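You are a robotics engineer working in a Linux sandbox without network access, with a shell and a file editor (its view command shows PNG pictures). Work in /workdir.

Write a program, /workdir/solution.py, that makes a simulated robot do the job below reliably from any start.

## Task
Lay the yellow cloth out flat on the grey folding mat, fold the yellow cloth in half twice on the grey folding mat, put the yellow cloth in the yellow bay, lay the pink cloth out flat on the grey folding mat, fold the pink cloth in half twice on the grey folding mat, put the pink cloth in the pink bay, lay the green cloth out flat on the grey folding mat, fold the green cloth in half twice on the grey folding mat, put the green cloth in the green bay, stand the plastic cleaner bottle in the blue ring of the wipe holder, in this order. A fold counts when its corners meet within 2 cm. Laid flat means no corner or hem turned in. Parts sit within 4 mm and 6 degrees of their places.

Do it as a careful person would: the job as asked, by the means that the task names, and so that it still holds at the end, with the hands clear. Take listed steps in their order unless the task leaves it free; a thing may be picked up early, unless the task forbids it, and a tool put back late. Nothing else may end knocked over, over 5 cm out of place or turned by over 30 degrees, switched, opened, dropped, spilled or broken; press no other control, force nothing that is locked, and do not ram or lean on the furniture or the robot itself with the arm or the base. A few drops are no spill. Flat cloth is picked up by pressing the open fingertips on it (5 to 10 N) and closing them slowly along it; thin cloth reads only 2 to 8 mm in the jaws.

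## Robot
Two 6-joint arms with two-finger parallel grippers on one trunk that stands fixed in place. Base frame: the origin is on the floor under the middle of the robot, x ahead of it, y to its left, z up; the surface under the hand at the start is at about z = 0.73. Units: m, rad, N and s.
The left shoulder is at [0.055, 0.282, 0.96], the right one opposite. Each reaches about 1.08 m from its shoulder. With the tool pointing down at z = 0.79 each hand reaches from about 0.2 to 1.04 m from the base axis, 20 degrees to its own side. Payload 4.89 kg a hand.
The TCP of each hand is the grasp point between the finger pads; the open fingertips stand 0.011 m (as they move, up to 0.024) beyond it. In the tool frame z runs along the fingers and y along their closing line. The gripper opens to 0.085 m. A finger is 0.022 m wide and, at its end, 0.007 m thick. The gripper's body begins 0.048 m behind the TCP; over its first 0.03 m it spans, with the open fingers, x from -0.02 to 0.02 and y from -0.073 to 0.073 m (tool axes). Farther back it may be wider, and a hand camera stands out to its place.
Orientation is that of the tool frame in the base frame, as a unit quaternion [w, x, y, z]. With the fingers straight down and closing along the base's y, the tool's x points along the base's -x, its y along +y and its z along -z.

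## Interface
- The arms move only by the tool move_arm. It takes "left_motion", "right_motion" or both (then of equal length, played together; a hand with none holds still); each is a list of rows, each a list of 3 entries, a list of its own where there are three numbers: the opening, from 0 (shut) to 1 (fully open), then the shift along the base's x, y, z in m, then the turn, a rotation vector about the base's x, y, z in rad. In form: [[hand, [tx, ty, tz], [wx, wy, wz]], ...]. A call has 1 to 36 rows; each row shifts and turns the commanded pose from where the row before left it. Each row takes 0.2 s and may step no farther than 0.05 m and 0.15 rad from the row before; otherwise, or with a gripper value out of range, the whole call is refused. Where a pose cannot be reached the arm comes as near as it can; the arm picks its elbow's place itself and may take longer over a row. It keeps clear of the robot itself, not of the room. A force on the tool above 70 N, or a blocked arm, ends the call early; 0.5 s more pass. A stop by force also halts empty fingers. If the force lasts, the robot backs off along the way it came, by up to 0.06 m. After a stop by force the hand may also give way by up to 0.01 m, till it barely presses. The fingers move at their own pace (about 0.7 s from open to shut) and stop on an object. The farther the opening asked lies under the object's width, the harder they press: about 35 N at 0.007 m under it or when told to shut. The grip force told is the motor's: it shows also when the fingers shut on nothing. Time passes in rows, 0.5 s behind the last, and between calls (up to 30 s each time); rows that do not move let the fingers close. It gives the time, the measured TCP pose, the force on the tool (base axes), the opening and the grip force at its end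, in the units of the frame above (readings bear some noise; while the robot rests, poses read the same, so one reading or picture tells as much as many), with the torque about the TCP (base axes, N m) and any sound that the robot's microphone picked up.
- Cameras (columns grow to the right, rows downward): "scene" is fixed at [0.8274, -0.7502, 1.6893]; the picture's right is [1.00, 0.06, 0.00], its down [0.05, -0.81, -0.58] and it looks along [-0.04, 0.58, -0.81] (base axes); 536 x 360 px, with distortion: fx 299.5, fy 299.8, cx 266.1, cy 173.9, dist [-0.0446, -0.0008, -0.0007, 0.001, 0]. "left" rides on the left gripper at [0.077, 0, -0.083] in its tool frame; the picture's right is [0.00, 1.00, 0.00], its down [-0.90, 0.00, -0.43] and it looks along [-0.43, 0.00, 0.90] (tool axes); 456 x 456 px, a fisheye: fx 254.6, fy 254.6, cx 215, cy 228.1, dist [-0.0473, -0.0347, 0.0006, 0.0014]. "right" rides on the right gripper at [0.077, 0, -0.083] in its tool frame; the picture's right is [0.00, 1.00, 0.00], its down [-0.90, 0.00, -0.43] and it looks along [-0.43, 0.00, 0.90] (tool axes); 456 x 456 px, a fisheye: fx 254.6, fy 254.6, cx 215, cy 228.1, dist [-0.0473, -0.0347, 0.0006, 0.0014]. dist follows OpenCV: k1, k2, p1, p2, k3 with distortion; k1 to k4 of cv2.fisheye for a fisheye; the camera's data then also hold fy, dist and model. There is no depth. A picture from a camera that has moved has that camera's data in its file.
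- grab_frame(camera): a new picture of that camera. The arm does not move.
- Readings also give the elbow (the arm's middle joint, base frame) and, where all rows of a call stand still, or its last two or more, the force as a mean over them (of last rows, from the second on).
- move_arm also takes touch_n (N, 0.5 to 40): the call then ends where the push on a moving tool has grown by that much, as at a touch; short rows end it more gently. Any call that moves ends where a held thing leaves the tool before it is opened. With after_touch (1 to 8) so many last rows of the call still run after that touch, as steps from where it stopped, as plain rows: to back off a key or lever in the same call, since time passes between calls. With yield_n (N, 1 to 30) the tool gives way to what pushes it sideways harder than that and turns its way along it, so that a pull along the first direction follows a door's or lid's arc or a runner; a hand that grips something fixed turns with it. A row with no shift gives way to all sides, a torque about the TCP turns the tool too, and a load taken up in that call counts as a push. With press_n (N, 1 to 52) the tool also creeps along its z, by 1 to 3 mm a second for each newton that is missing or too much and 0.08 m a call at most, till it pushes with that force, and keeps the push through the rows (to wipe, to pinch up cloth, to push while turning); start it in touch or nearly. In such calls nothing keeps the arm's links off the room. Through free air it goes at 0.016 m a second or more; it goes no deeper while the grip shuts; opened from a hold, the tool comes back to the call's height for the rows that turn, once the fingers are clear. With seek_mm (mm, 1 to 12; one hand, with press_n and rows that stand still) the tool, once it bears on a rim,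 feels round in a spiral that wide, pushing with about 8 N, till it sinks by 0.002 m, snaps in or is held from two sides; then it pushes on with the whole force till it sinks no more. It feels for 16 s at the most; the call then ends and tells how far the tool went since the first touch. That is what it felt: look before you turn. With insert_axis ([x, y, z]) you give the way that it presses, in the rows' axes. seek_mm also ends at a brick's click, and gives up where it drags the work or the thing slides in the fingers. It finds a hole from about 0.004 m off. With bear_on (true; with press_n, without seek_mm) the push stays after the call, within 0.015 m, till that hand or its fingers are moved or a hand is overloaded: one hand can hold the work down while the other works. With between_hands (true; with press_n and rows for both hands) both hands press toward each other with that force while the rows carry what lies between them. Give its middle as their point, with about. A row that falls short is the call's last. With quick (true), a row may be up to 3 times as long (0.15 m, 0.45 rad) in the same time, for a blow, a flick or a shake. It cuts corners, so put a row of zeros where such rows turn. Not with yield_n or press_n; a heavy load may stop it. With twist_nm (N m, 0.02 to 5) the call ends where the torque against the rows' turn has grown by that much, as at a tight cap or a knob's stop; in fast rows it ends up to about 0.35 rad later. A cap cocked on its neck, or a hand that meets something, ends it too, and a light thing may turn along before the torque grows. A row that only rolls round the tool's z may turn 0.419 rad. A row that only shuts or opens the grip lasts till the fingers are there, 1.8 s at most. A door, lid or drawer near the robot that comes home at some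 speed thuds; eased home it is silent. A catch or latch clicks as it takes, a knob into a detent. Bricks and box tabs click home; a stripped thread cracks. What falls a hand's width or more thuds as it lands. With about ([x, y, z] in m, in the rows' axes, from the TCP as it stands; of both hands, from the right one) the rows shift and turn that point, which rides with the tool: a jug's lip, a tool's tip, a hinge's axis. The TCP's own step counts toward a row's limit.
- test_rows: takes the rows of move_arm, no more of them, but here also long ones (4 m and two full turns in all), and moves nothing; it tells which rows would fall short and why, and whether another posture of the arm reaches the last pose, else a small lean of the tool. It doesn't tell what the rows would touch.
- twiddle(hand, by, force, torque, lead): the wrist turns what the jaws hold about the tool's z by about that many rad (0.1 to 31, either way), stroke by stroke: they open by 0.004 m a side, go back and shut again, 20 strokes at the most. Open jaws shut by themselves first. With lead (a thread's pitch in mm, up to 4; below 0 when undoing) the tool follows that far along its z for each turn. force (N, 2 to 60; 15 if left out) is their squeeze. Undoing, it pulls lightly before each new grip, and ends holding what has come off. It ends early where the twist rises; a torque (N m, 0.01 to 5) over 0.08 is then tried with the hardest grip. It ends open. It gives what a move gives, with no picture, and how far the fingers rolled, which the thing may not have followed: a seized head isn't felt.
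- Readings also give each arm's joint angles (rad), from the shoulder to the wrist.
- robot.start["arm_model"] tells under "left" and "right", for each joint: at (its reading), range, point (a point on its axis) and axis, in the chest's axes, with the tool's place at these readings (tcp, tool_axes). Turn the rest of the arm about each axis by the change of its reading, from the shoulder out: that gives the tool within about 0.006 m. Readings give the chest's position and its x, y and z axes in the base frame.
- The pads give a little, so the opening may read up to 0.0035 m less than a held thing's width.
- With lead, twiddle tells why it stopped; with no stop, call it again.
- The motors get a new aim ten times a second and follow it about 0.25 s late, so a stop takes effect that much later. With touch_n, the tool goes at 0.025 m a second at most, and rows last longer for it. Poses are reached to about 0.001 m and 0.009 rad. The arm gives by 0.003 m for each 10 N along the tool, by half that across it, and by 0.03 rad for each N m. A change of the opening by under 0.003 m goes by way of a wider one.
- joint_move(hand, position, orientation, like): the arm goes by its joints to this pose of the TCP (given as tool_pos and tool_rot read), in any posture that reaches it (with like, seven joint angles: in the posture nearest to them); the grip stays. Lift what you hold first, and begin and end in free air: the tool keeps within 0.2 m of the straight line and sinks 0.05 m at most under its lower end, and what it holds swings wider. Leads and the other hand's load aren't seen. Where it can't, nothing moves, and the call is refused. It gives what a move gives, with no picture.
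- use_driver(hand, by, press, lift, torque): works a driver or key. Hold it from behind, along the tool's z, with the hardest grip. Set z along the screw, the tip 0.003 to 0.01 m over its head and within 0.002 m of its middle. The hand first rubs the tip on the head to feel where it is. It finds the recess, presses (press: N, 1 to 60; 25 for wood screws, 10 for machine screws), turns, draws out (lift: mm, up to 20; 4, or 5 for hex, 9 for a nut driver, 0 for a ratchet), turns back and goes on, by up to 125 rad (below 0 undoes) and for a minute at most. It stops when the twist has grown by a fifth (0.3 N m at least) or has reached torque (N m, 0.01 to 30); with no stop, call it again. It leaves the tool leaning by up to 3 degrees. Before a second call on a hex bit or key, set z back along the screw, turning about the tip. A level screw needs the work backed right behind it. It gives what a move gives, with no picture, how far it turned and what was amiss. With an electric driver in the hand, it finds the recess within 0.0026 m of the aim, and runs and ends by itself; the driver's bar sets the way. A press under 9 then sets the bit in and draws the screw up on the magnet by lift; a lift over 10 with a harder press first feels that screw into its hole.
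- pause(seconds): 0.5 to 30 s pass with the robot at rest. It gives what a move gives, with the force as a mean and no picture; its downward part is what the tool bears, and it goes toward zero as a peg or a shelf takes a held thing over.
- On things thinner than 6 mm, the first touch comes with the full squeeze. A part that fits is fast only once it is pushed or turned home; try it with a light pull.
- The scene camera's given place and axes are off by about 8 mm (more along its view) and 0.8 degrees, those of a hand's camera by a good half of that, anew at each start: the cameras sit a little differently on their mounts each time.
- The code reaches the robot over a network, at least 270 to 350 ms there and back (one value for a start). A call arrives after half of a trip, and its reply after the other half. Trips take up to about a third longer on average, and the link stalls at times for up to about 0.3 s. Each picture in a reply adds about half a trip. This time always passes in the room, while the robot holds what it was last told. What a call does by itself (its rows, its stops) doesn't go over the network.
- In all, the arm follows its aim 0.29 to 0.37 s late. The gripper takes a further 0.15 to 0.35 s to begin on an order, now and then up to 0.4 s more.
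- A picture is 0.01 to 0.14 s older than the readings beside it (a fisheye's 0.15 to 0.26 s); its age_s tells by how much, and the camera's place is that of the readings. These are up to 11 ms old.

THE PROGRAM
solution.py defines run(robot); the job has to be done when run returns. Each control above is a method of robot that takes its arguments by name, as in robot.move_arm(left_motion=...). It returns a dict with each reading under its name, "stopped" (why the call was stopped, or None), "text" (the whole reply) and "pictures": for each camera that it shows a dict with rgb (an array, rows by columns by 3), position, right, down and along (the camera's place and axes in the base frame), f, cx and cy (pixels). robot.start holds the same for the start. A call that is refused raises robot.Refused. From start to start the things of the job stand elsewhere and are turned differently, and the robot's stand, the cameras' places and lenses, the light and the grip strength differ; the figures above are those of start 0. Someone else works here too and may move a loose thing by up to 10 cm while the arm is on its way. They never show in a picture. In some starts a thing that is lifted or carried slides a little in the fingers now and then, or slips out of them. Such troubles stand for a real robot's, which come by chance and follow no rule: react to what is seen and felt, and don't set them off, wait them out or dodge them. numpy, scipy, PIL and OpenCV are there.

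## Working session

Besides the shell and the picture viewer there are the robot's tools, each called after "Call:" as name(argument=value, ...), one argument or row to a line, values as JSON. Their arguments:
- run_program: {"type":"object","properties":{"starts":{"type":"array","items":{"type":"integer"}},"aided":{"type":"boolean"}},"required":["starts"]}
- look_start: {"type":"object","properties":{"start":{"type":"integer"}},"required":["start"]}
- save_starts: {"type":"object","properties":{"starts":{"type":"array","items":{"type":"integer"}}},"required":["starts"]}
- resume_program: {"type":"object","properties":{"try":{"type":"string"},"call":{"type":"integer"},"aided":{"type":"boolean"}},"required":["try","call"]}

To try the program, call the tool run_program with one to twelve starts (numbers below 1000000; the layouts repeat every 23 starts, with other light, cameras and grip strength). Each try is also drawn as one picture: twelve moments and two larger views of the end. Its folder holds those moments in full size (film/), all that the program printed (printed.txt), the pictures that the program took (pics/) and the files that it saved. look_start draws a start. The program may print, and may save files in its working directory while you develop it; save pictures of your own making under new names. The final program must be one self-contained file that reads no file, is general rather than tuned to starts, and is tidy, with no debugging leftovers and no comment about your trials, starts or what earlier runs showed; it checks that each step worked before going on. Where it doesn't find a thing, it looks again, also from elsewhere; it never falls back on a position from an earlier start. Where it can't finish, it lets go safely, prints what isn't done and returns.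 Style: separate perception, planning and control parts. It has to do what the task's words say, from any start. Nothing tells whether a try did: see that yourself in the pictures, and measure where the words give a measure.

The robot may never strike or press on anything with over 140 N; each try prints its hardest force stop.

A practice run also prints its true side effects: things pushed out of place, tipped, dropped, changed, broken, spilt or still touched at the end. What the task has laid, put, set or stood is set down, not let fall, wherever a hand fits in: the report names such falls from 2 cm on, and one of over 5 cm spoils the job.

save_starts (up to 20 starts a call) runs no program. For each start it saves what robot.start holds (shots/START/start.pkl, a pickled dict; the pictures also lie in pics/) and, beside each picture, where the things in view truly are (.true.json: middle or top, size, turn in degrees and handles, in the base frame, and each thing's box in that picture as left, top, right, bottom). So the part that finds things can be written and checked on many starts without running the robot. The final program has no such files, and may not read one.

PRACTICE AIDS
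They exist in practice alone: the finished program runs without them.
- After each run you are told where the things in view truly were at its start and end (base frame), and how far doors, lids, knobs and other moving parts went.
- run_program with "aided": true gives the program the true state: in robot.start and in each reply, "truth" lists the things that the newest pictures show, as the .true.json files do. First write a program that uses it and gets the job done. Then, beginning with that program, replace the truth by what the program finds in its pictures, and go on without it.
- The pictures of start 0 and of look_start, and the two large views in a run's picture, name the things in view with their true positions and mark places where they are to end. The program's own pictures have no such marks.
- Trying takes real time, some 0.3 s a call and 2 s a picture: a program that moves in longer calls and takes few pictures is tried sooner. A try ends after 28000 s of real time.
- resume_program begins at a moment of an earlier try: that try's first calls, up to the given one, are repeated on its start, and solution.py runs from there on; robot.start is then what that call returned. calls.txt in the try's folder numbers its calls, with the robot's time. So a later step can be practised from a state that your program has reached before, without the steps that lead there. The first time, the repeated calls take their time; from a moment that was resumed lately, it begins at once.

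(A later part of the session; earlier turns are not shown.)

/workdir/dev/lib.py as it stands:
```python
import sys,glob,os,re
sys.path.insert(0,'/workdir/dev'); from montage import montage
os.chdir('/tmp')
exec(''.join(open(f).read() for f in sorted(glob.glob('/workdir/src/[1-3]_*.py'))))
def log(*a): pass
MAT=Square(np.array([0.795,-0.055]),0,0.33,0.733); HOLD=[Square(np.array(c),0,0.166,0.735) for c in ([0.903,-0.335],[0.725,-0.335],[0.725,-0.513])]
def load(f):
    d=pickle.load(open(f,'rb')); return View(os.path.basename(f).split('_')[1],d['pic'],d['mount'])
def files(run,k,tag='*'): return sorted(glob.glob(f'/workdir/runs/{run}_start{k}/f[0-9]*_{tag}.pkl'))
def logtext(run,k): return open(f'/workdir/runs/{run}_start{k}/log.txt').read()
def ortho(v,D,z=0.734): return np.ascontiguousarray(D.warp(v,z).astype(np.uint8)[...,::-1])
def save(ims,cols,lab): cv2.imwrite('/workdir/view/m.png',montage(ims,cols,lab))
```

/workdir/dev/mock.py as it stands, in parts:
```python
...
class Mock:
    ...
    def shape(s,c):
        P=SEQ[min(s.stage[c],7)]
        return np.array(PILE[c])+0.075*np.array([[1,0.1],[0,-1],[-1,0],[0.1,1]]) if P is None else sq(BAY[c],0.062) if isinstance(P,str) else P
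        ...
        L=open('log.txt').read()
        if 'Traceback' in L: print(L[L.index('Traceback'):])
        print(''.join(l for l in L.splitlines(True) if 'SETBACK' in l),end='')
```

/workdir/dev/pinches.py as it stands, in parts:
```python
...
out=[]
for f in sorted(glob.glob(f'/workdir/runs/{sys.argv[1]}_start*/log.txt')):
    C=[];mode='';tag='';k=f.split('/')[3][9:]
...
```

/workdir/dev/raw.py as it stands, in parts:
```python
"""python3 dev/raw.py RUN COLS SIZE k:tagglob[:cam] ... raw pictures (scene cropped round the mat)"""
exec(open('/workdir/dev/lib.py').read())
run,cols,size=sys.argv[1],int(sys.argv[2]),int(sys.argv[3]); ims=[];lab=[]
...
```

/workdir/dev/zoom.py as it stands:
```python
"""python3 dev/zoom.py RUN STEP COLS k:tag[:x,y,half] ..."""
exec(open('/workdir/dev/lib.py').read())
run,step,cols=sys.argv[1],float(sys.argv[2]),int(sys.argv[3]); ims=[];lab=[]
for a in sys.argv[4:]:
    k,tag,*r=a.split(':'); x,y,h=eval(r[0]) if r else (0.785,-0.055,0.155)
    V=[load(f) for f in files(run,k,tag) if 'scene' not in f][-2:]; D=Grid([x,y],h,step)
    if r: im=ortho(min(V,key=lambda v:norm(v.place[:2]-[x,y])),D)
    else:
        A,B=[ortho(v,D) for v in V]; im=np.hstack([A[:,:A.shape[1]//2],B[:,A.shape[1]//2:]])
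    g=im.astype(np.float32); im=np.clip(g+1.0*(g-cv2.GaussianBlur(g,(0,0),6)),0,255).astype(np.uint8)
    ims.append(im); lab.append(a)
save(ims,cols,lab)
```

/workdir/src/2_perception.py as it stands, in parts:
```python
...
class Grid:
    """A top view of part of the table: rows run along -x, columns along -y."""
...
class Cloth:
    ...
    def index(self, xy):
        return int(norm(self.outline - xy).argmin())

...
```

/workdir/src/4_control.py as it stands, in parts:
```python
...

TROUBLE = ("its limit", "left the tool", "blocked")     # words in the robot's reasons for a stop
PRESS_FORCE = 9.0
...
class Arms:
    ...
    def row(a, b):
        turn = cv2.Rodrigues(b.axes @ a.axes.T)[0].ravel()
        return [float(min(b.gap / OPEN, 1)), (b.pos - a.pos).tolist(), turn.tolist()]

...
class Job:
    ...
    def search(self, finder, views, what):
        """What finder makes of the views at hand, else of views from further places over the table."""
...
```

```bash
cd /workdir; cat > dev/acts.py <<'E'
"""python3 dev/acts.py RUN : the actions of each start, one line each"""
import sys,glob,re
for d in sorted(glob.glob(f'/workdir/runs/{sys.argv[1]}_start*'),key=lambda d:int(d.split('start')[-1])):
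    out=[]
    for l in open(d+'/log.txt',errors='ignore'):
        if l.startswith('SEE'): tag=l.split()[1]
        if l.startswith('chosen'): out.append((tag+':' if not out or out[-1].startswith('ST') or l.split()[1] in ('F1','F2','ST') else '')+re.sub(r'[\d.]{4}$','',l.split()[1]).replace('_',''))
        if l.startswith('SETBACK'): out.append('X('+('slip' if 'left the' in l or 'slipped' in l else 'miss' if 'nothing' in l else l[8:48].strip())+')')
        if l.startswith('Traceback'): out.append('CRASH')
    print(d.split('start')[-1],' '.join(out))
E
python3 dev/acts.py 012; cat > dev/folds.py <<'E'
"""python3 dev/folds.py RUN : for each second fold: doubled cloth, peeks, result, bay"""
exec(open('/workdir/dev/lib.py').read())
run=sys.argv[1]; S=int(sys.argv[2]); cols=int(sys.argv[3]); lo,hi=(int(sys.argv[4]),int(sys.argv[5])) if len(sys.argv)>4 else (0,99); ims=[];lab=[]; n=0
def top(k,tag,c,h,z=0.737):
    V=[load(f) for f in files(run,k,tag) if 'scene' not in f][-2:]
    if not V: return np.zeros((S,S,3),np.uint8)
    g=ortho(V[-1],Grid(c,h,2*h/S),z).astype(np.float32); return np.clip(g+1.0*(g-cv2.GaussianBlur(g,(0,0),5)),0,255).astype(np.uint8)
for d in sorted(glob.glob(f'/workdir/runs/{run}_start*'),key=lambda d:int(d.split('start')[-1])):
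    k=d.split('start')[-1]; B=re.split(r'\n(?=MODE)',logtext(run,k))
    for i,b in enumerate(B):
        if 'chosen F2' not in b or i+1>=len(B): continue
        n+=1
        if not lo<n<=hi: continue
        tag=re.search(r'SEE (\w+)',b).group(1); m=re.search(r'SEE (\w+) area \S+ centre (\[.*?\])',B[i+1]); M=eval(b.split('\n')[0][5:])
        if not m: continue
        P=[f for f in files(run,k,'p'+tag) if 'scene' not in f]
        gaps=' '.join('/'.join('%.1f'%(1000*g) for g in eval(x).values()) for x in re.findall(r'PINCH (.*)',b))
        for f in P[:1]:
            im=load(f).rgb[170:330,135:295,::-1]; ims.append(cv2.resize(im,(S,S),interpolation=cv2.INTER_CUBIC)); lab.append(f"{k} {tag} p{M.get('peel',0)*1000:.0f} l{M.get('lean2')} {gaps}")
        ims.append(top(k,m.group(1),np.array(eval(m.group(2))),0.095)); lab.append(m.group(1)+(' X' if 'SETBACK' in b else ''))
        bay=[[0.903,-0.335],[0.725,-0.335],[0.725,-0.513]]['ypg'.index(tag[0])]
        ims.append(top(k,'bay'+m.group(1),np.array(bay),0.105,0.74)); lab.append(' '.join('%.1f'%(1000*g) for x in re.findall(r'PINCH (.*)',B[i+1]) for g in eval(x).values()) if 'chosen ST' in B[i+1] else '')
print(n); save(ims,cols,lab)
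E
python3 dev/folds.py 012 220 9 0 15
```

```text
11 y0:T S P0 S P1 P0 P0 P2D TOW P2D TOW P2D TOW P1 X(slip) S K P1
12 y0:T S P1 P2D TOW y5:F1 y6:F2 y7:ST T S S P1 P1 P2V TOW P2V TOW
13 y0:T T S X(miss) T T S P2V TOW P1 P0 P2D X(slip) P2V TOW TOW TOW TOW TOW
14 y0:T T S P1 S P1 P1 P2D TOW y9:F1 y10:F2 y11:ST y12:ST T T S T
15 y0:S S X(slip) K S P2D TOW y6:F1 y7:F2 y8:ST T S S P1 P1 P1 P1 P1
16 y0:T T S P1 P1 TOW P2V TOW y8:F1 y9:F2 y10:ST T S P1 P1 X(slip) S K
17 y0:T S P1 P2V TOW y5:F1 y6:F2 y7:ST T S P1 K P2V TOW p14:F1 p15:F2 p16:ST
18 y0:T T S P1 P2D TOW y6:F1 P2D TOW P1 X(slip) P2D TOW P2D TOW P2V TOW y16:F1
19 y0:T T S S K P1 P2D TOW y8:F1 y9:F2 y10:ST y11:ST T S P2D TOW P2D
20 y0:T T T S K P0 P1 P2D TOW P2V TOW y11:F1 y12:F2 y13:ST y14:ST T S
21 y0:T S P1 P2V TOW y5:F1 y6:F2 y7:ST T S S X(slip) P0 P1 P2V TOW p15:F1 p16:F2
22 y0:T T K K P1 P2V TOW P2V TOW y9:F1 y10:F2 y11:ST y12:ST T P1 K K
10
```

View /workdir/view/m.png

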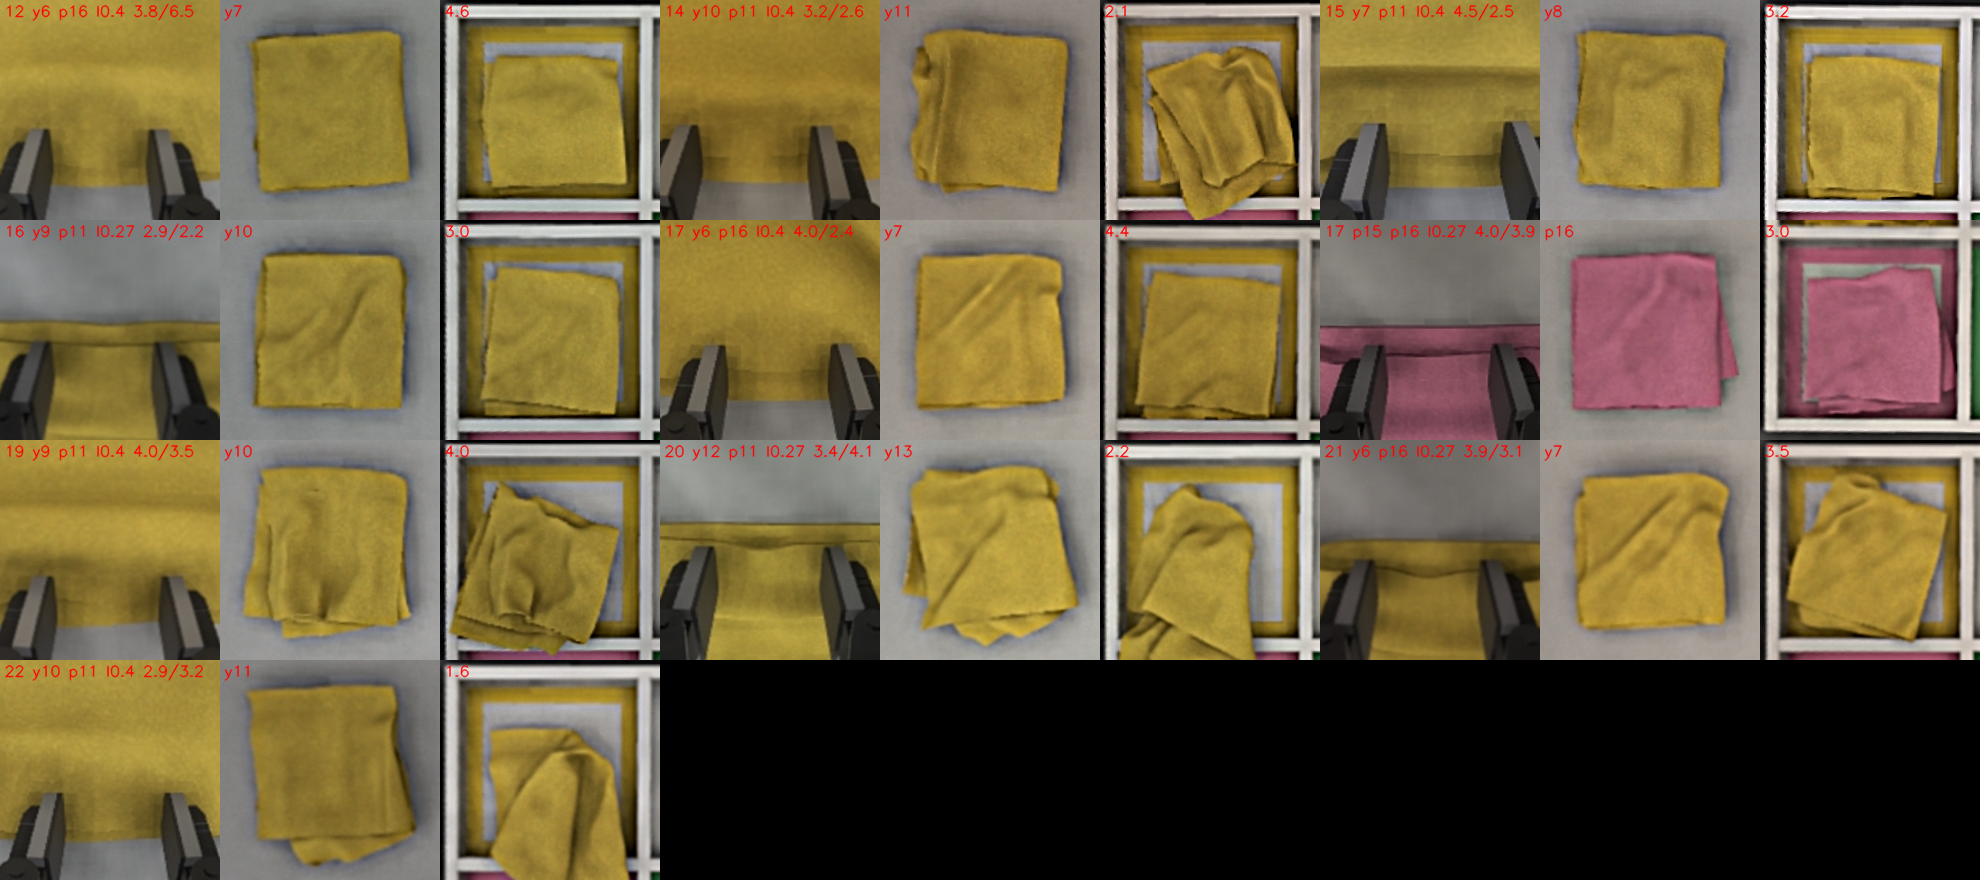

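```bash
cd /workdir
python3 - <<'E'
import re,glob,numpy as np,collections
for run in ('011','012'):
  acc=collections.defaultdict(list)
  for d in sorted(glob.glob(f'/workdir/runs/{run}_start*'),key=lambda d:int(d.split('start')[-1])):
    L=open(d+'/log.txt').read(); B=re.split(r'\n(?=MODE)',L); t=r=0; row=[]
    for b in B:
        T=re.findall(r'\nt (\S+) real (\d+)',b)
        if not T: continue
        t1,r1=float(T[-1][0]),int(T[-1][1]); m=re.search(r'chosen ([A-Z]+\d?)',b); tag=re.search(r'SEE (\w)',b)
        acc[(m.group(1) if m else 'pre',tag.group(1) if tag and run=='012' else '')].append((t1-t,r1-r)); row.append(r1-r); t,r=t1,r1
    if run=='012': print(d[-2:],r,row)
  print(run,{k[0]+k[1]:(len(v),*np.mean(v,0).round().astype(int).tolist()) for k,v in acc.items()})
E
grep -a "^t \|chosen" runs/012_start17/log.txt | sed -n '150,200p' | cut -c1-70
```

```text
011 {'pre': (12, 66, 160), 'T0': (22, 30, 132), 'S0': (17, 28, 143), 'P1': (24, 29, 142), 'P2': (21, 25, 112), 'TOW': (27, 14, 42), 'K0': (15, 27, 130), 'F1': (7, 24, 110), 'F2': (6, 25, 132), 'P0': (5, 27, 116)}
11 2335 [117, 178, 179, 179, 138, 136, 97, 175, 103, 51, 124, 52, 141, 52, 214, 172, 110, 117]
12 2406 [138, 189, 223, 119, 133, 40, 113, 211, 134, 124, 228, 144, 191, 132, 132, 46, 70, 39]
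13 2075 [127, 197, 186, 166, 142, 127, 212, 138, 48, 151, 179, 72, 154, 51, 37, 31, 33, 24]
14 2586 [121, 235, 151, 244, 167, 99, 121, 123, 129, 37, 132, 206, 147, 187, 126, 99, 151, 111]
15 2733 [149, 314, 231, 156, 155, 139, 40, 131, 220, 142, 138, 198, 154, 160, 121, 105, 93, 87]
16 2705 [137, 208, 134, 234, 191, 134, 38, 134, 50, 127, 205, 156, 166, 199, 167, 152, 160, 113]
17 2672 [162, 195, 195, 183, 145, 40, 117, 225, 141, 156, 223, 202, 146, 130, 44, 117, 159, 92]
18 2202 [166, 225, 168, 220, 153, 129, 41, 87, 172, 47, 81, 128, 54, 155, 49, 139, 55, 133]
19 2744 [130, 227, 201, 237, 180, 150, 146, 127, 47, 138, 235, 172, 165, 167, 192, 107, 33, 90]
20 2431 [112, 195, 205, 133, 158, 128, 137, 159, 128, 49, 136, 49, 107, 204, 128, 117, 112, 174]
21 2651 [131, 196, 272, 172, 148, 42, 120, 201, 117, 108, 275, 169, 185, 134, 128, 37, 97, 119]
22 2715 [115, 213, 176, 211, 169, 165, 137, 42, 124, 50, 125, 223, 134, 169, 190, 224, 134, 114]
012 {'pre': (12, 58, 134), 'T0y': (21, 33, 185), 'S0y': (18, 33, 202), 'P0y': (5, 31, 153), 'P1y': (17, 31, 149), 'P2y': (22, 28, 133), 'TOWy': (26, 12, 44), 'K0y': (6, 30, 154), 'F1y': (11, 28, 121), 'F2y': (9, 35, 214), 'STy': (13, 33, 147), 'T0p': (11, 33, 136), 'S0p': (12, 35, 189), 'P1p': (12, 34, 147), 'P2p': (6, 28, 110), 'TOWp': (5, 12, 40), 'K0p': (4, 31, 127), 'F1p': (2, 30, 107), 'F2p': (2, 36, 139), 'STp': (1, 31, 92), 'P0p': (1, 33, 185)}
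t 488.7 real 2270 rows 9 {} []
t 493.5 real 2295 rows 19 {'press_n': 9.0} []
t 496.4 real 2304 rows 9 {} []
chosen F1 {'left': ([0.775, 0.054], 1.59), 'right': ([0.78, -0.175], 1
t 502.1 real 2315 rows 17 {} []
t 509.7 real 2348 rows 9 {'press_n': 9.0} []
t 511.1 real 2355 rows 2 {} []
t 512.8 real 2362 rows 3 {} []
t 514.4 real 2369 rows 3 {} []
t 518.0 real 2389 rows 13 {} []
t 520.3 real 2404 rows 6 {} []
t 526.5 real 2421 rows 26 {} []
chosen F2 {'left': ([0.818, -0.008], 0.89), 'right': ([0.758, -0.083],
t 533.5 real 2435 rows 23 {} []
t 536.5 real 2448 rows 10 {'press_n': 9.0} []
t 538.4 real 2455 rows 5 {} []
t 545.7 real 2502 rows 4 {'press_n': 9.0} []
t 547.2 real 2511 rows 2 {} []
t 548.8 real 2519 rows 3 {} []
t 550.5 real 2526 rows 3 {} []
t 554.8 real 2551 rows 11 {} []
t 557.8 real 2568 rows 6 {} []
t 563.2 real 2580 rows 22 {} []
chosen ST {'right': ([0.823, -0.052], 1.62)}
t 569.0 real 2588 rows 17 {} []
t 572.6 real 2606 rows 13 {'press_n': 9.0} []
t 574.0 real 2614 rows 2 {} []
t 578.7 real 2639 rows 11 {} []
t 582.1 real 2655 rows 5 {} []
t 587.8 real 2665 rows 23 {} []
t 591.0 real 2668 rows 11 {} []
t 593.9 real 2672 rows 6 {} []
```

```bash
cd /workdir; python3 - <<'E'
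import re,glob,numpy as np,collections
rows=collections.defaultdict(list)
for d in sorted(glob.glob('/workdir/runs/012_start*')):
    for b in re.split(r'\n(?=MODE)',open(d+'/log.txt').read())[1:]:
        M=eval(b.split('\n')[0][5:]); m=re.search(r'chosen ([A-Z]+\d?)',b)
        if not m: continue
        calls=[(float(c.split()[0]),c.split('\n')[0],{x.split()[0]:(float(x.split()[-2]),float(x.split()[-1]),eval(x[x.index('['):x.index(']')+1])[2]) for x in c.split('\n')[1:3] if x.startswith('    ')},'PINCH' in c) for c in b.split('\nt ')[1:]]
        if m.group(1)=='TOW':
            c=[c for c in calls if 'press_n' in c[1]][0]; print('TOW',d[-2:],re.search(r'SEE (\w+)',b).group(1),M['lengthwise'],[v[2] for v in c[2].values()],end=' | '); continue
        if m.group(1)=='ST': continue
        j=[i for i,c in enumerate(calls) if c[3]][0]; i=[i for i,c in enumerate(calls[:j+1]) if 'press_n' in c[1]][-1]
        for h in calls[i][2]:
            after=calls[j+1][2].get(h,(np.nan,)*3)
            rows[M['nowait']].append((calls[i][0]-calls[i-1][0],calls[j][0]-calls[i-1][0],*calls[i][2][h][:2],*calls[i+1][2][h][:2],*calls[j][2][h][:2],*after[:2]))
print()
for k,v in rows.items():
    R=np.array(v); R[:,2::2]*=1000; print(k,len(R),'miss',(R[:,6]<1.3).sum(),'lost',((R[:,6]>=1.3)&(R[:,8]<1)).sum()); print(np.nanpercentile(R,[10,50,90],axis=0).round(1))
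    print(R[(R[:,6]>=1.3)&(R[:,8]<1)].round(1))
E
python3 dev/seq.py 012 0.0024 12 11:y[6-9]\|y1[0-5] 13:y[6-9]\|y1. 18:y[4-9]\|y1. 12:p1[3-6] 20:y[7-9]\|y1[01] 22:y[5-9]
```

```text
TOW 11 y8 1 [0.7593, 0.7586] | TOW 11 y10 1 [0.7593, 0.7588] | TOW 11 y12 1 [0.7594, 0.7585] | TOW 12 y4 1 [0.7589, 0.7587] | TOW 12 p14 0 [0.7586, 0.7588] | TOW 12 p16 1 [0.7584, 0.7587] | TOW 13 y7 0 [0.7588, 0.7587] | Traceback (most recent call last):
  File "<stdin>", line 11, in <module>
IndexError: list index out of range
```

View /workdir/view/m.png

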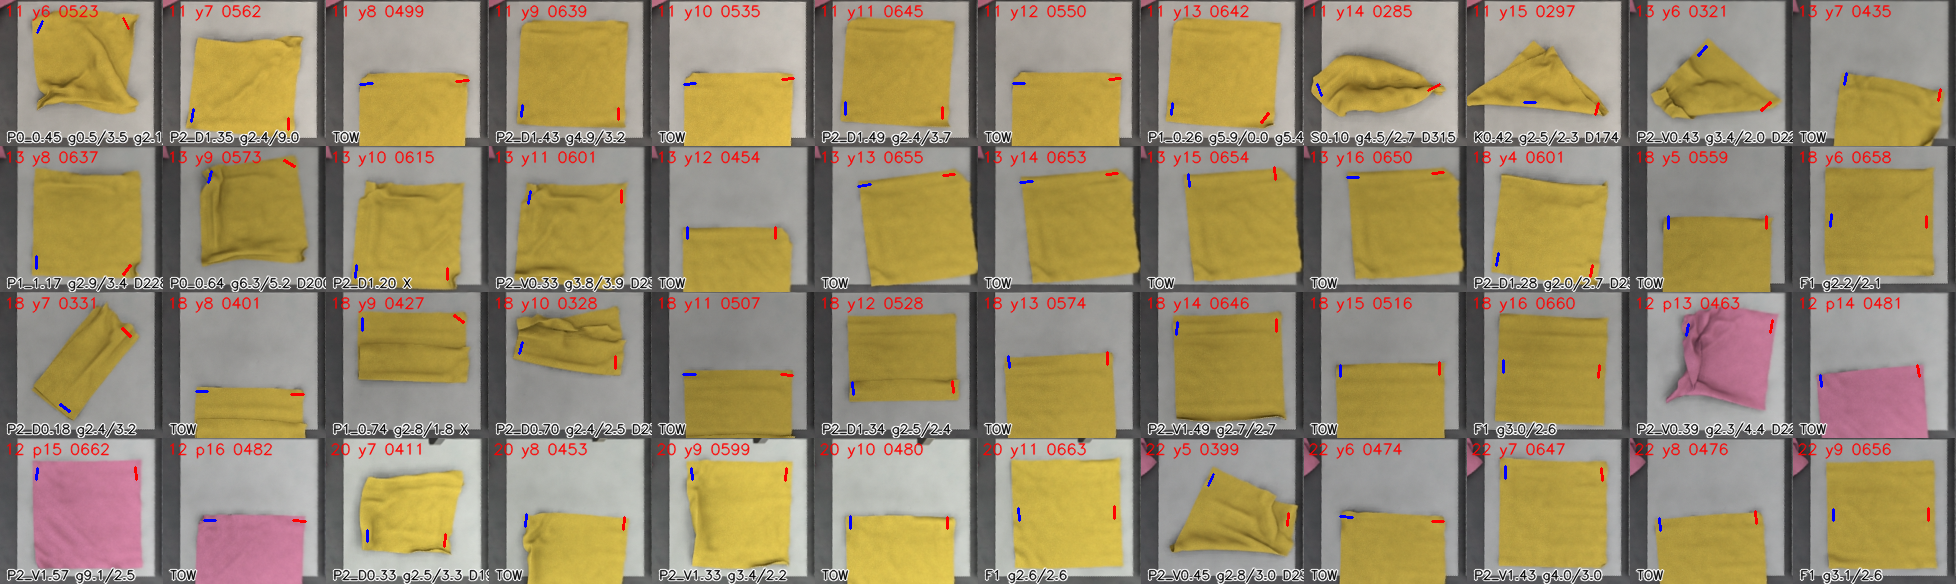

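```bash
cd /workdir; python3 dev/zoom.py 012 0.0003 6 11:y7:0.865,-0.17,0.05 11:y9:0.89,0.06,0.05 11:y9:0.89,-0.17,0.05 11:y13:0.89,0.06,0.05 11:y13:0.67,-0.17,0.05 13:y8:0.67,-0.17,0.05 13:y10:0.67,-0.17,0.05 13:y13:0.88,-0.2,0.05 22:y7:0.89,0.06,0.05 18:y14:0.67,-0.17,0.05 12:p15:0.67,0.06,0.05 12:p15:0.67,-0.17,0.05; cp view/m.png view/a.png; python3 dev/zoom.py 012 0.00078 5 18:y6 18:y7 12:p15 22:y7 18:y12; python3 -c "
import cv2,numpy as np
a,b=cv2.imread('view/a.png'),cv2.imread('view/m.png'); b=cv2.resize(b,(a.shape[1],int(b.shape[0]*a.shape[1]/b.shape[1]))); cv2.imwrite('view/m.png',np.vstack([a,b]))"; grep -ah "SEE \(p15\)" runs/012_start12/log.txt; grep -ah "SEE y7" runs/012_start22/log.txt runs/012_start18/log.txt; grep -ah "SEE y9" runs/012_start11/log.txt; for k in 12 14 15 16 17 18 19 20 21 22; do grep -a -B2 "chosen F1" runs/012_start$k/log.txt | grep -a SEE | cut -d' ' -f2,4,8- ; done
```

```text
SEE p15 area 0.0662 centre [0.7768, -0.0578] sides [0.2561, 0.2592, 0.2589, 0.2563] gaps [0.0092, 0.003, 0.0005, 0.0024] stray 0.0069 skew 0.0268 yaw -0.0026
SEE y7 area 0.0647 centre [0.7787, -0.0547] sides [0.2518, 0.2546, 0.2559, 0.255] gaps [0.0097, 0.0017, 0.0006, 0.0024] stray 0.0066 skew 0.0237 yaw -0.0122
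SEE y7 area 0.0331 centre [0.7936, -0.0535] sides [0.259, 0.129, 0.2705, 0.1238] gaps [0.0039, 0.0031, 0.0152, 0.0055] stray 0.0105 skew 0.0753 yaw -0.6732
SEE y9 area 0.0639 centre [0.7843, -0.0479] sides [0.2554, 0.2521, 0.2509, 0.2562] gaps [0.0033, 0.0028, 0.0117, 0.0049] stray 0.0082 skew 0.0365 yaw -0.0266
y5 0.0647 sides [0.2571, 0.2538, 0.256, 0.2515] gaps [0.0059, 0.0073, 0.0003, 0.0044] stray 0.0065 skew 0.0177 yaw -0.0309
y9 0.0662 sides [0.2567, 0.256, 0.2583, 0.2589] gaps [0.0034, 0.005, 0.0017, 0.0038] stray 0.0033 skew 0.0109 yaw 0.0179
y6 0.0660 sides [0.257, 0.2554, 0.2569, 0.2597] gaps [0.0056, 0.0017, 0.001, 0.0046] stray 0.0039 skew 0.0187 yaw 0.0479
y8 0.0660 sides [0.2587, 0.256, 0.2558, 0.2573] gaps [0.0039, 0.0044, 0.0006, 0.0023] stray 0.0037 skew 0.0109 yaw -0.0117
y5 0.0655 sides [0.2549, 0.2562, 0.2566, 0.2559] gaps [0.0038, 0.0014, 0.0012, 0.0032] stray 0.0039 skew 0.0236 yaw -0.0078
p14 0.0662 sides [0.2566, 0.2595, 0.2573, 0.2566] gaps [0.003, 0.0064, 0.0012, 0.0007] stray 0.0048 skew 0.0092 yaw 0.0162
y6 0.0658 sides [0.2601, 0.2547, 0.2576, 0.2549] gaps [0.0048, 0.006, 0.0001, 0.0027] stray 0.005 skew 0.0171 yaw -0.0183
y16 0.0660 sides [0.2537, 0.2574, 0.2576, 0.2591] gaps [0.0025, 0.0004, 0.0032, 0.0023] stray 0.0042 skew 0.0186 yaw -0.0406
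y8 0.0663 sides [0.2583, 0.2577, 0.2576, 0.2566] gaps [0.0033, 0.0036, 0.0007, 0.0019] stray 0.0033 skew 0.0059 yaw 0.0001
y11 0.0663 sides [0.258, 0.2552, 0.2567, 0.2608] gaps [0.0051, 0.0025, 0.0008, 0.0013] stray 0.0041 skew 0.0311 yaw 0.0317
y5 0.0664 sides [0.2572, 0.2584, 0.2588, 0.2566] gaps [0.0042, 0.0027, 0.0022, 0.0016] stray 0.0035 skew 0.0107 yaw 0.0069
p15 0.0660 sides [0.2565, 0.2558, 0.258, 0.2574] gaps [0.0039, 0.0011, 0.0004, 0.0036] stray 0.0026 skew 0.024 yaw -0.0254
y9 0.0656 sides [0.2561, 0.2588, 0.2568, 0.2542] gaps [0.004, 0.0026, 0.0028, 0.0014] stray 0.0032 skew 0.0124 yaw 0.0019
```

View /workdir/view/m.png

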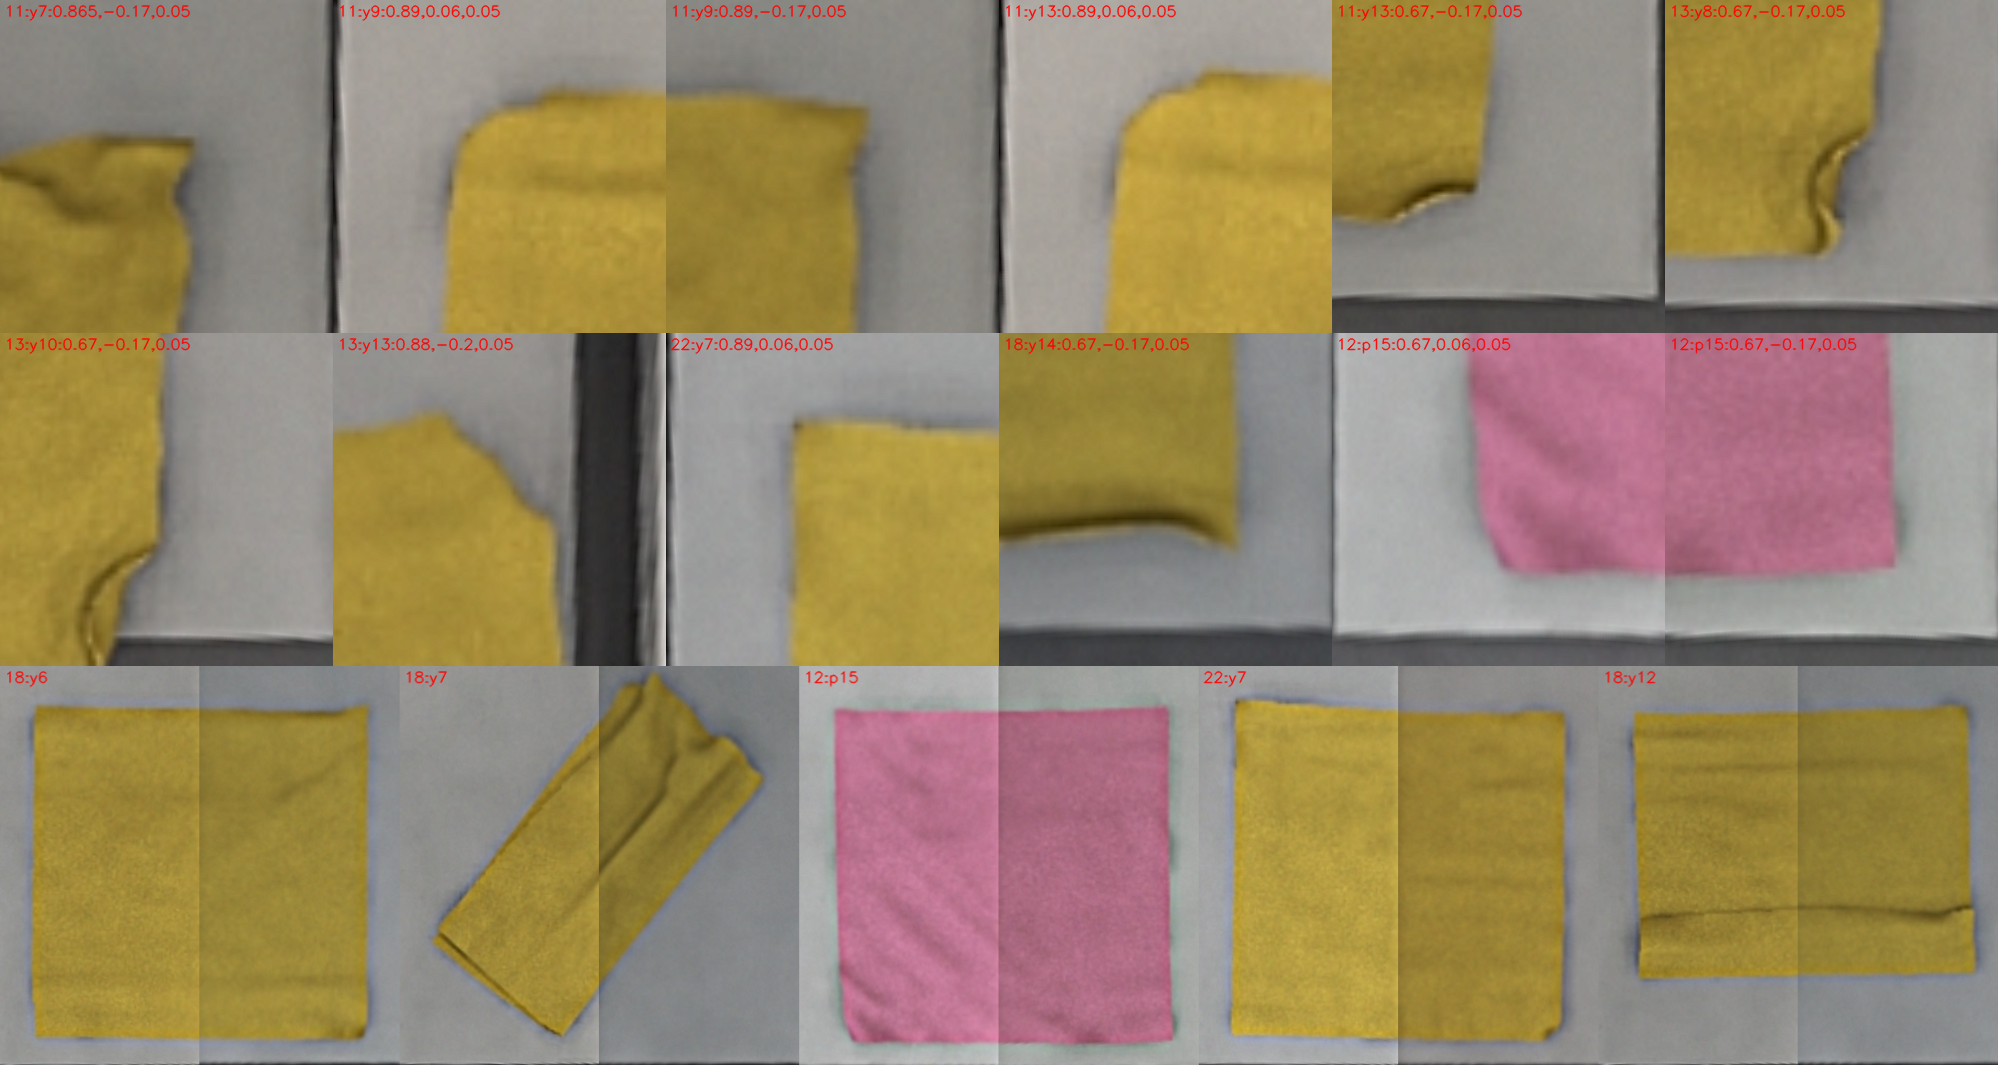

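```bash
cd /workdir; cat > dev/pstat.py <<'E'
import re,glob,numpy as np,collections,sys
rows=collections.defaultdict(list); key=sys.argv[2]
for d in sorted(glob.glob(f'/workdir/runs/{sys.argv[1]}_start*')):
    B=re.split(r'\n(?=MODE)',open(d+'/log.txt').read())[1:]
    for n,b in enumerate(B):
        M=eval(b.split('\n')[0][5:]); m=re.search(r'chosen ([A-Z]+\d?)',b)
        if not m: continue
        calls=[(float(c.split()[0]),c.split('\n')[0],{x.split()[0]:(float(x.split()[-2]),float(x.split()[-1]),eval(x[x.index('['):x.index(']')+1])[2]) for x in c.split('\n')[1:3] if x.startswith('    ')},'PINCH' in c) for c in b.split('\nt ')[1:]]
        J=[i for i,c in enumerate(calls) if c[3]]
        if not J: continue
        j=J[0]; i=[i for i,c in enumerate(calls[:j+1]) if 'press_n' in c[1]][-1]
        if m.group(1) in ('F2','ST') and len(sys.argv)>3:
            nx=re.search(r'SEE.*sides (.*) yaw',B[n+1]) if n+1<len(B) and m.group(1)=='F2' else None
            print(d.split('start')[-1],re.search(r'SEE (\w+)',b).group(1),m.group(1),[(round(1000*v[0],1),v[1]) for v in calls[min(J[-1]+1,len(calls)-1)][2].values()],nx.group(1).replace('0.','.') if nx else '')
        if m.group(1)=='ST': continue
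        for h in calls[i][2]:
            after=calls[j+1][2].get(h,(np.nan,)*3) if j+1<len(calls) else (np.nan,)*3
            rows[M.get(key)].append((calls[i][0]-calls[i-1][0],calls[j][0]-calls[i-1][0],*calls[i][2][h][:2],*calls[i+1][2][h][:2],*calls[j][2][h][:2],*after[:2]))
np.set_printoptions(suppress=True,linewidth=150)
for k,v in rows.items():
    R=np.array(v); R[:,2::2]*=1000; print(key,k,len(R),'miss',(R[:,6]<1.3).sum(),'lost',((R[:,6]>=1.3)&(R[:,8]<1)).sum()); print(np.nanpercentile(R,[10,50,90],axis=0).round(1))
    print(R[(R[:,6]>=1.3)&(R[:,8]<1)].round(1))
E
python3 dev/pstat.py 012 nowait 1; grep -ah "FOOT\|SHOWS" runs/012_start*/log.txt | tr '\n' ' ' | sed 's/np.float64//g'
```

```text
12 y6 F2 [(3.3, 20.7), (2.8, 21.1)] [.1279, .1327, .1265, .1345] gaps [.0044, .0028, .0044, .005] stray .0036 skew .0133
12 y7 ST [(3.4, 21.1)] 
14 y10 F2 [(3.2, 30.0), (2.4, 29.9)] [.1304, .1253, .1384, .1251] gaps [.0009, .0046, .0102, .0085] stray .0075 skew .0634
14 y11 ST [(2.1, 12.7)] 
14 y12 ST [(3.3, 30.3)] 
15 y7 F2 [(3.6, 10.9), (2.5, 8.7)] [.1323, .122, .1332, .1217] gaps [.0017, .0038, .004, .0033] stray .0029 skew .0194
15 y8 ST [(3.2, 43.9)] 
16 y9 F2 [(2.9, 27.7), (2.1, 9.7)] [.1331, .1276, .1339, .1247] gaps [.0017, .0076, .0094, .0026] stray .0064 skew .0221
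16 y10 ST [(2.8, 28.3)] 
17 y6 F2 [(3.5, 9.6), (1.8, 37.5)] [.1255, .1291, .1206, .1337] gaps [.0049, .0052, .0055, .0074] stray .0051 skew .0372
17 y7 ST [(3.4, 3.8)] 
17 p15 F2 [(3.6, 36.4), (1.9, 37.2)] [.1471, .1378, .1187, .1318] gaps [.002, .0212, .0043, .005] stray .0169 skew .1926
17 p16 ST [(3.0, 36.8)] 
19 y9 F2 [(1.9, 43.6), (2.0, 44.4)] [.1326, .1319, .1247, .155] gaps [.0237, .0042, .0063, .0105] stray .0188 skew .1834
19 y10 ST [(3.6, 5.0)] 
19 y11 ST [(3.6, 39.1)] 
20 y12 F2 [(2.1, 23.7), (2.1, 23.4)] [.1451, .1545, .1127, .1304] gaps [.0154, .0293, .0066, .0084] stray .0175 skew .2812
20 y13 ST [(2.2, 23.9)] 
20 y14 ST [(3.3, 24.0)] 
21 y6 F2 [(3.6, 9.2), (2.3, 3.6)] [.1318, .1209, .1325, .1287] gaps [.0014, .0083, .0113, .0079] stray .0089 skew .0901
21 y7 ST [(3.5, 35.8)] 
21 p16 F2 [(3.1, 7.8), (2.0, 12.1)] 
22 y10 F2 [(2.9, 3.9), (3.2, 7.1)] [.1333, .146, .1177, .1473] gaps [.0174, .0135, .0016, .003] stray .0169 skew .1279
22 y11 ST [(1.6, 38.7)] 
22 y12 ST [(2.2, 38.2)] 
nowait 1 132 miss 2 lost 0
[[ 4.2  5.8  2.5  4.8  2.3  4.2  2.3  4.3  2.1  5.4]
 [ 7.6 12.1  3.2 11.   2.9 12.   2.9 12.1  2.7 18.4]
 [ 7.7 12.6  6.1 35.3  4.5 35.8  4.5 36.1  3.7 38.9]]
[]
nowait 0 152 miss 3 lost 2
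[[ 2.9  4.4  2.2  4.4  2.   4.3  2.   4.3  2.   4.2]
 [ 6.6 11.1  3.2 11.5  2.9 12.5  2.9 12.4  2.7 20.7]
 [ 6.8 11.6  6.2 36.7  5.2 38.8  5.2 38.9  3.8 38.7]]
[[ 6.6 11.5  2.   2.4  2.   2.5  2.   2.5  0.8  0.1]
 [ 6.6 11.1  1.8  2.2  1.8  1.3  1.8  1.4  0.  31.4]]
SHOWS [((0.0017), (0.0243))] FOOT 0.7432 SHOWS [((0.0005), (0.0243))] FOOT 0.7682 FOOT 0.7353 SHOWS [((0.0007), (0.0244))] FOOT 0.7698 FOOT 0.7358 SHOWS [((0.0003), (0.0243))] FOOT 0.7358 SHOWS [((0.0009), (0.0242))] FOOT 0.7685 FOOT 0.7349 SHOWS [((0.0003), (0.0243))] FOOT 0.7704 FOOT 0.7367 SHOWS [((0.0019), (0.0241))] FOOT 0.7676 FOOT 0.7349 SHOWS [((0.0004), (0.024))] FOOT 0.7679 FOOT 0.7357 SHOWS [((0.0008), (0.0239))] FOOT 0.7705 FOOT 0.7359 SHOWS [((0.0007), (0.0241))] FOOT 0.7766 FOOT 0.7429 SHOWS [((0.0007), (0.024))] FOOT 0.7767 FOOT 0.7421 SHOWS [((0.0013), (0.0241))] FOOT 0.7357 
```

```bash
cd /workdir; ls; wc -l src/*; ls dev
```

```text
dev
pics
runs
shots
solution.py
src
start0
view
   97 src/1_common.py
  561 src/2_perception.py
  610 src/3_planning.py
  367 src/4_control.py
 1635 total
acts.py
base.py
build.py
cal.py
e1.py
e2.py
e3.py
e4.py
folds.py
guard.py
lib.py
lib0.py
mock.py
montage.py
pinches.py
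pstat.py
raw.py
replan.py
seq.py
show.py
t_cal.py
t_hold.py
t_tips.py
x10.py
x11.py
x12.py
x8.py
x9.py
xbuild.sh
xcommon.py
zoom.py
```

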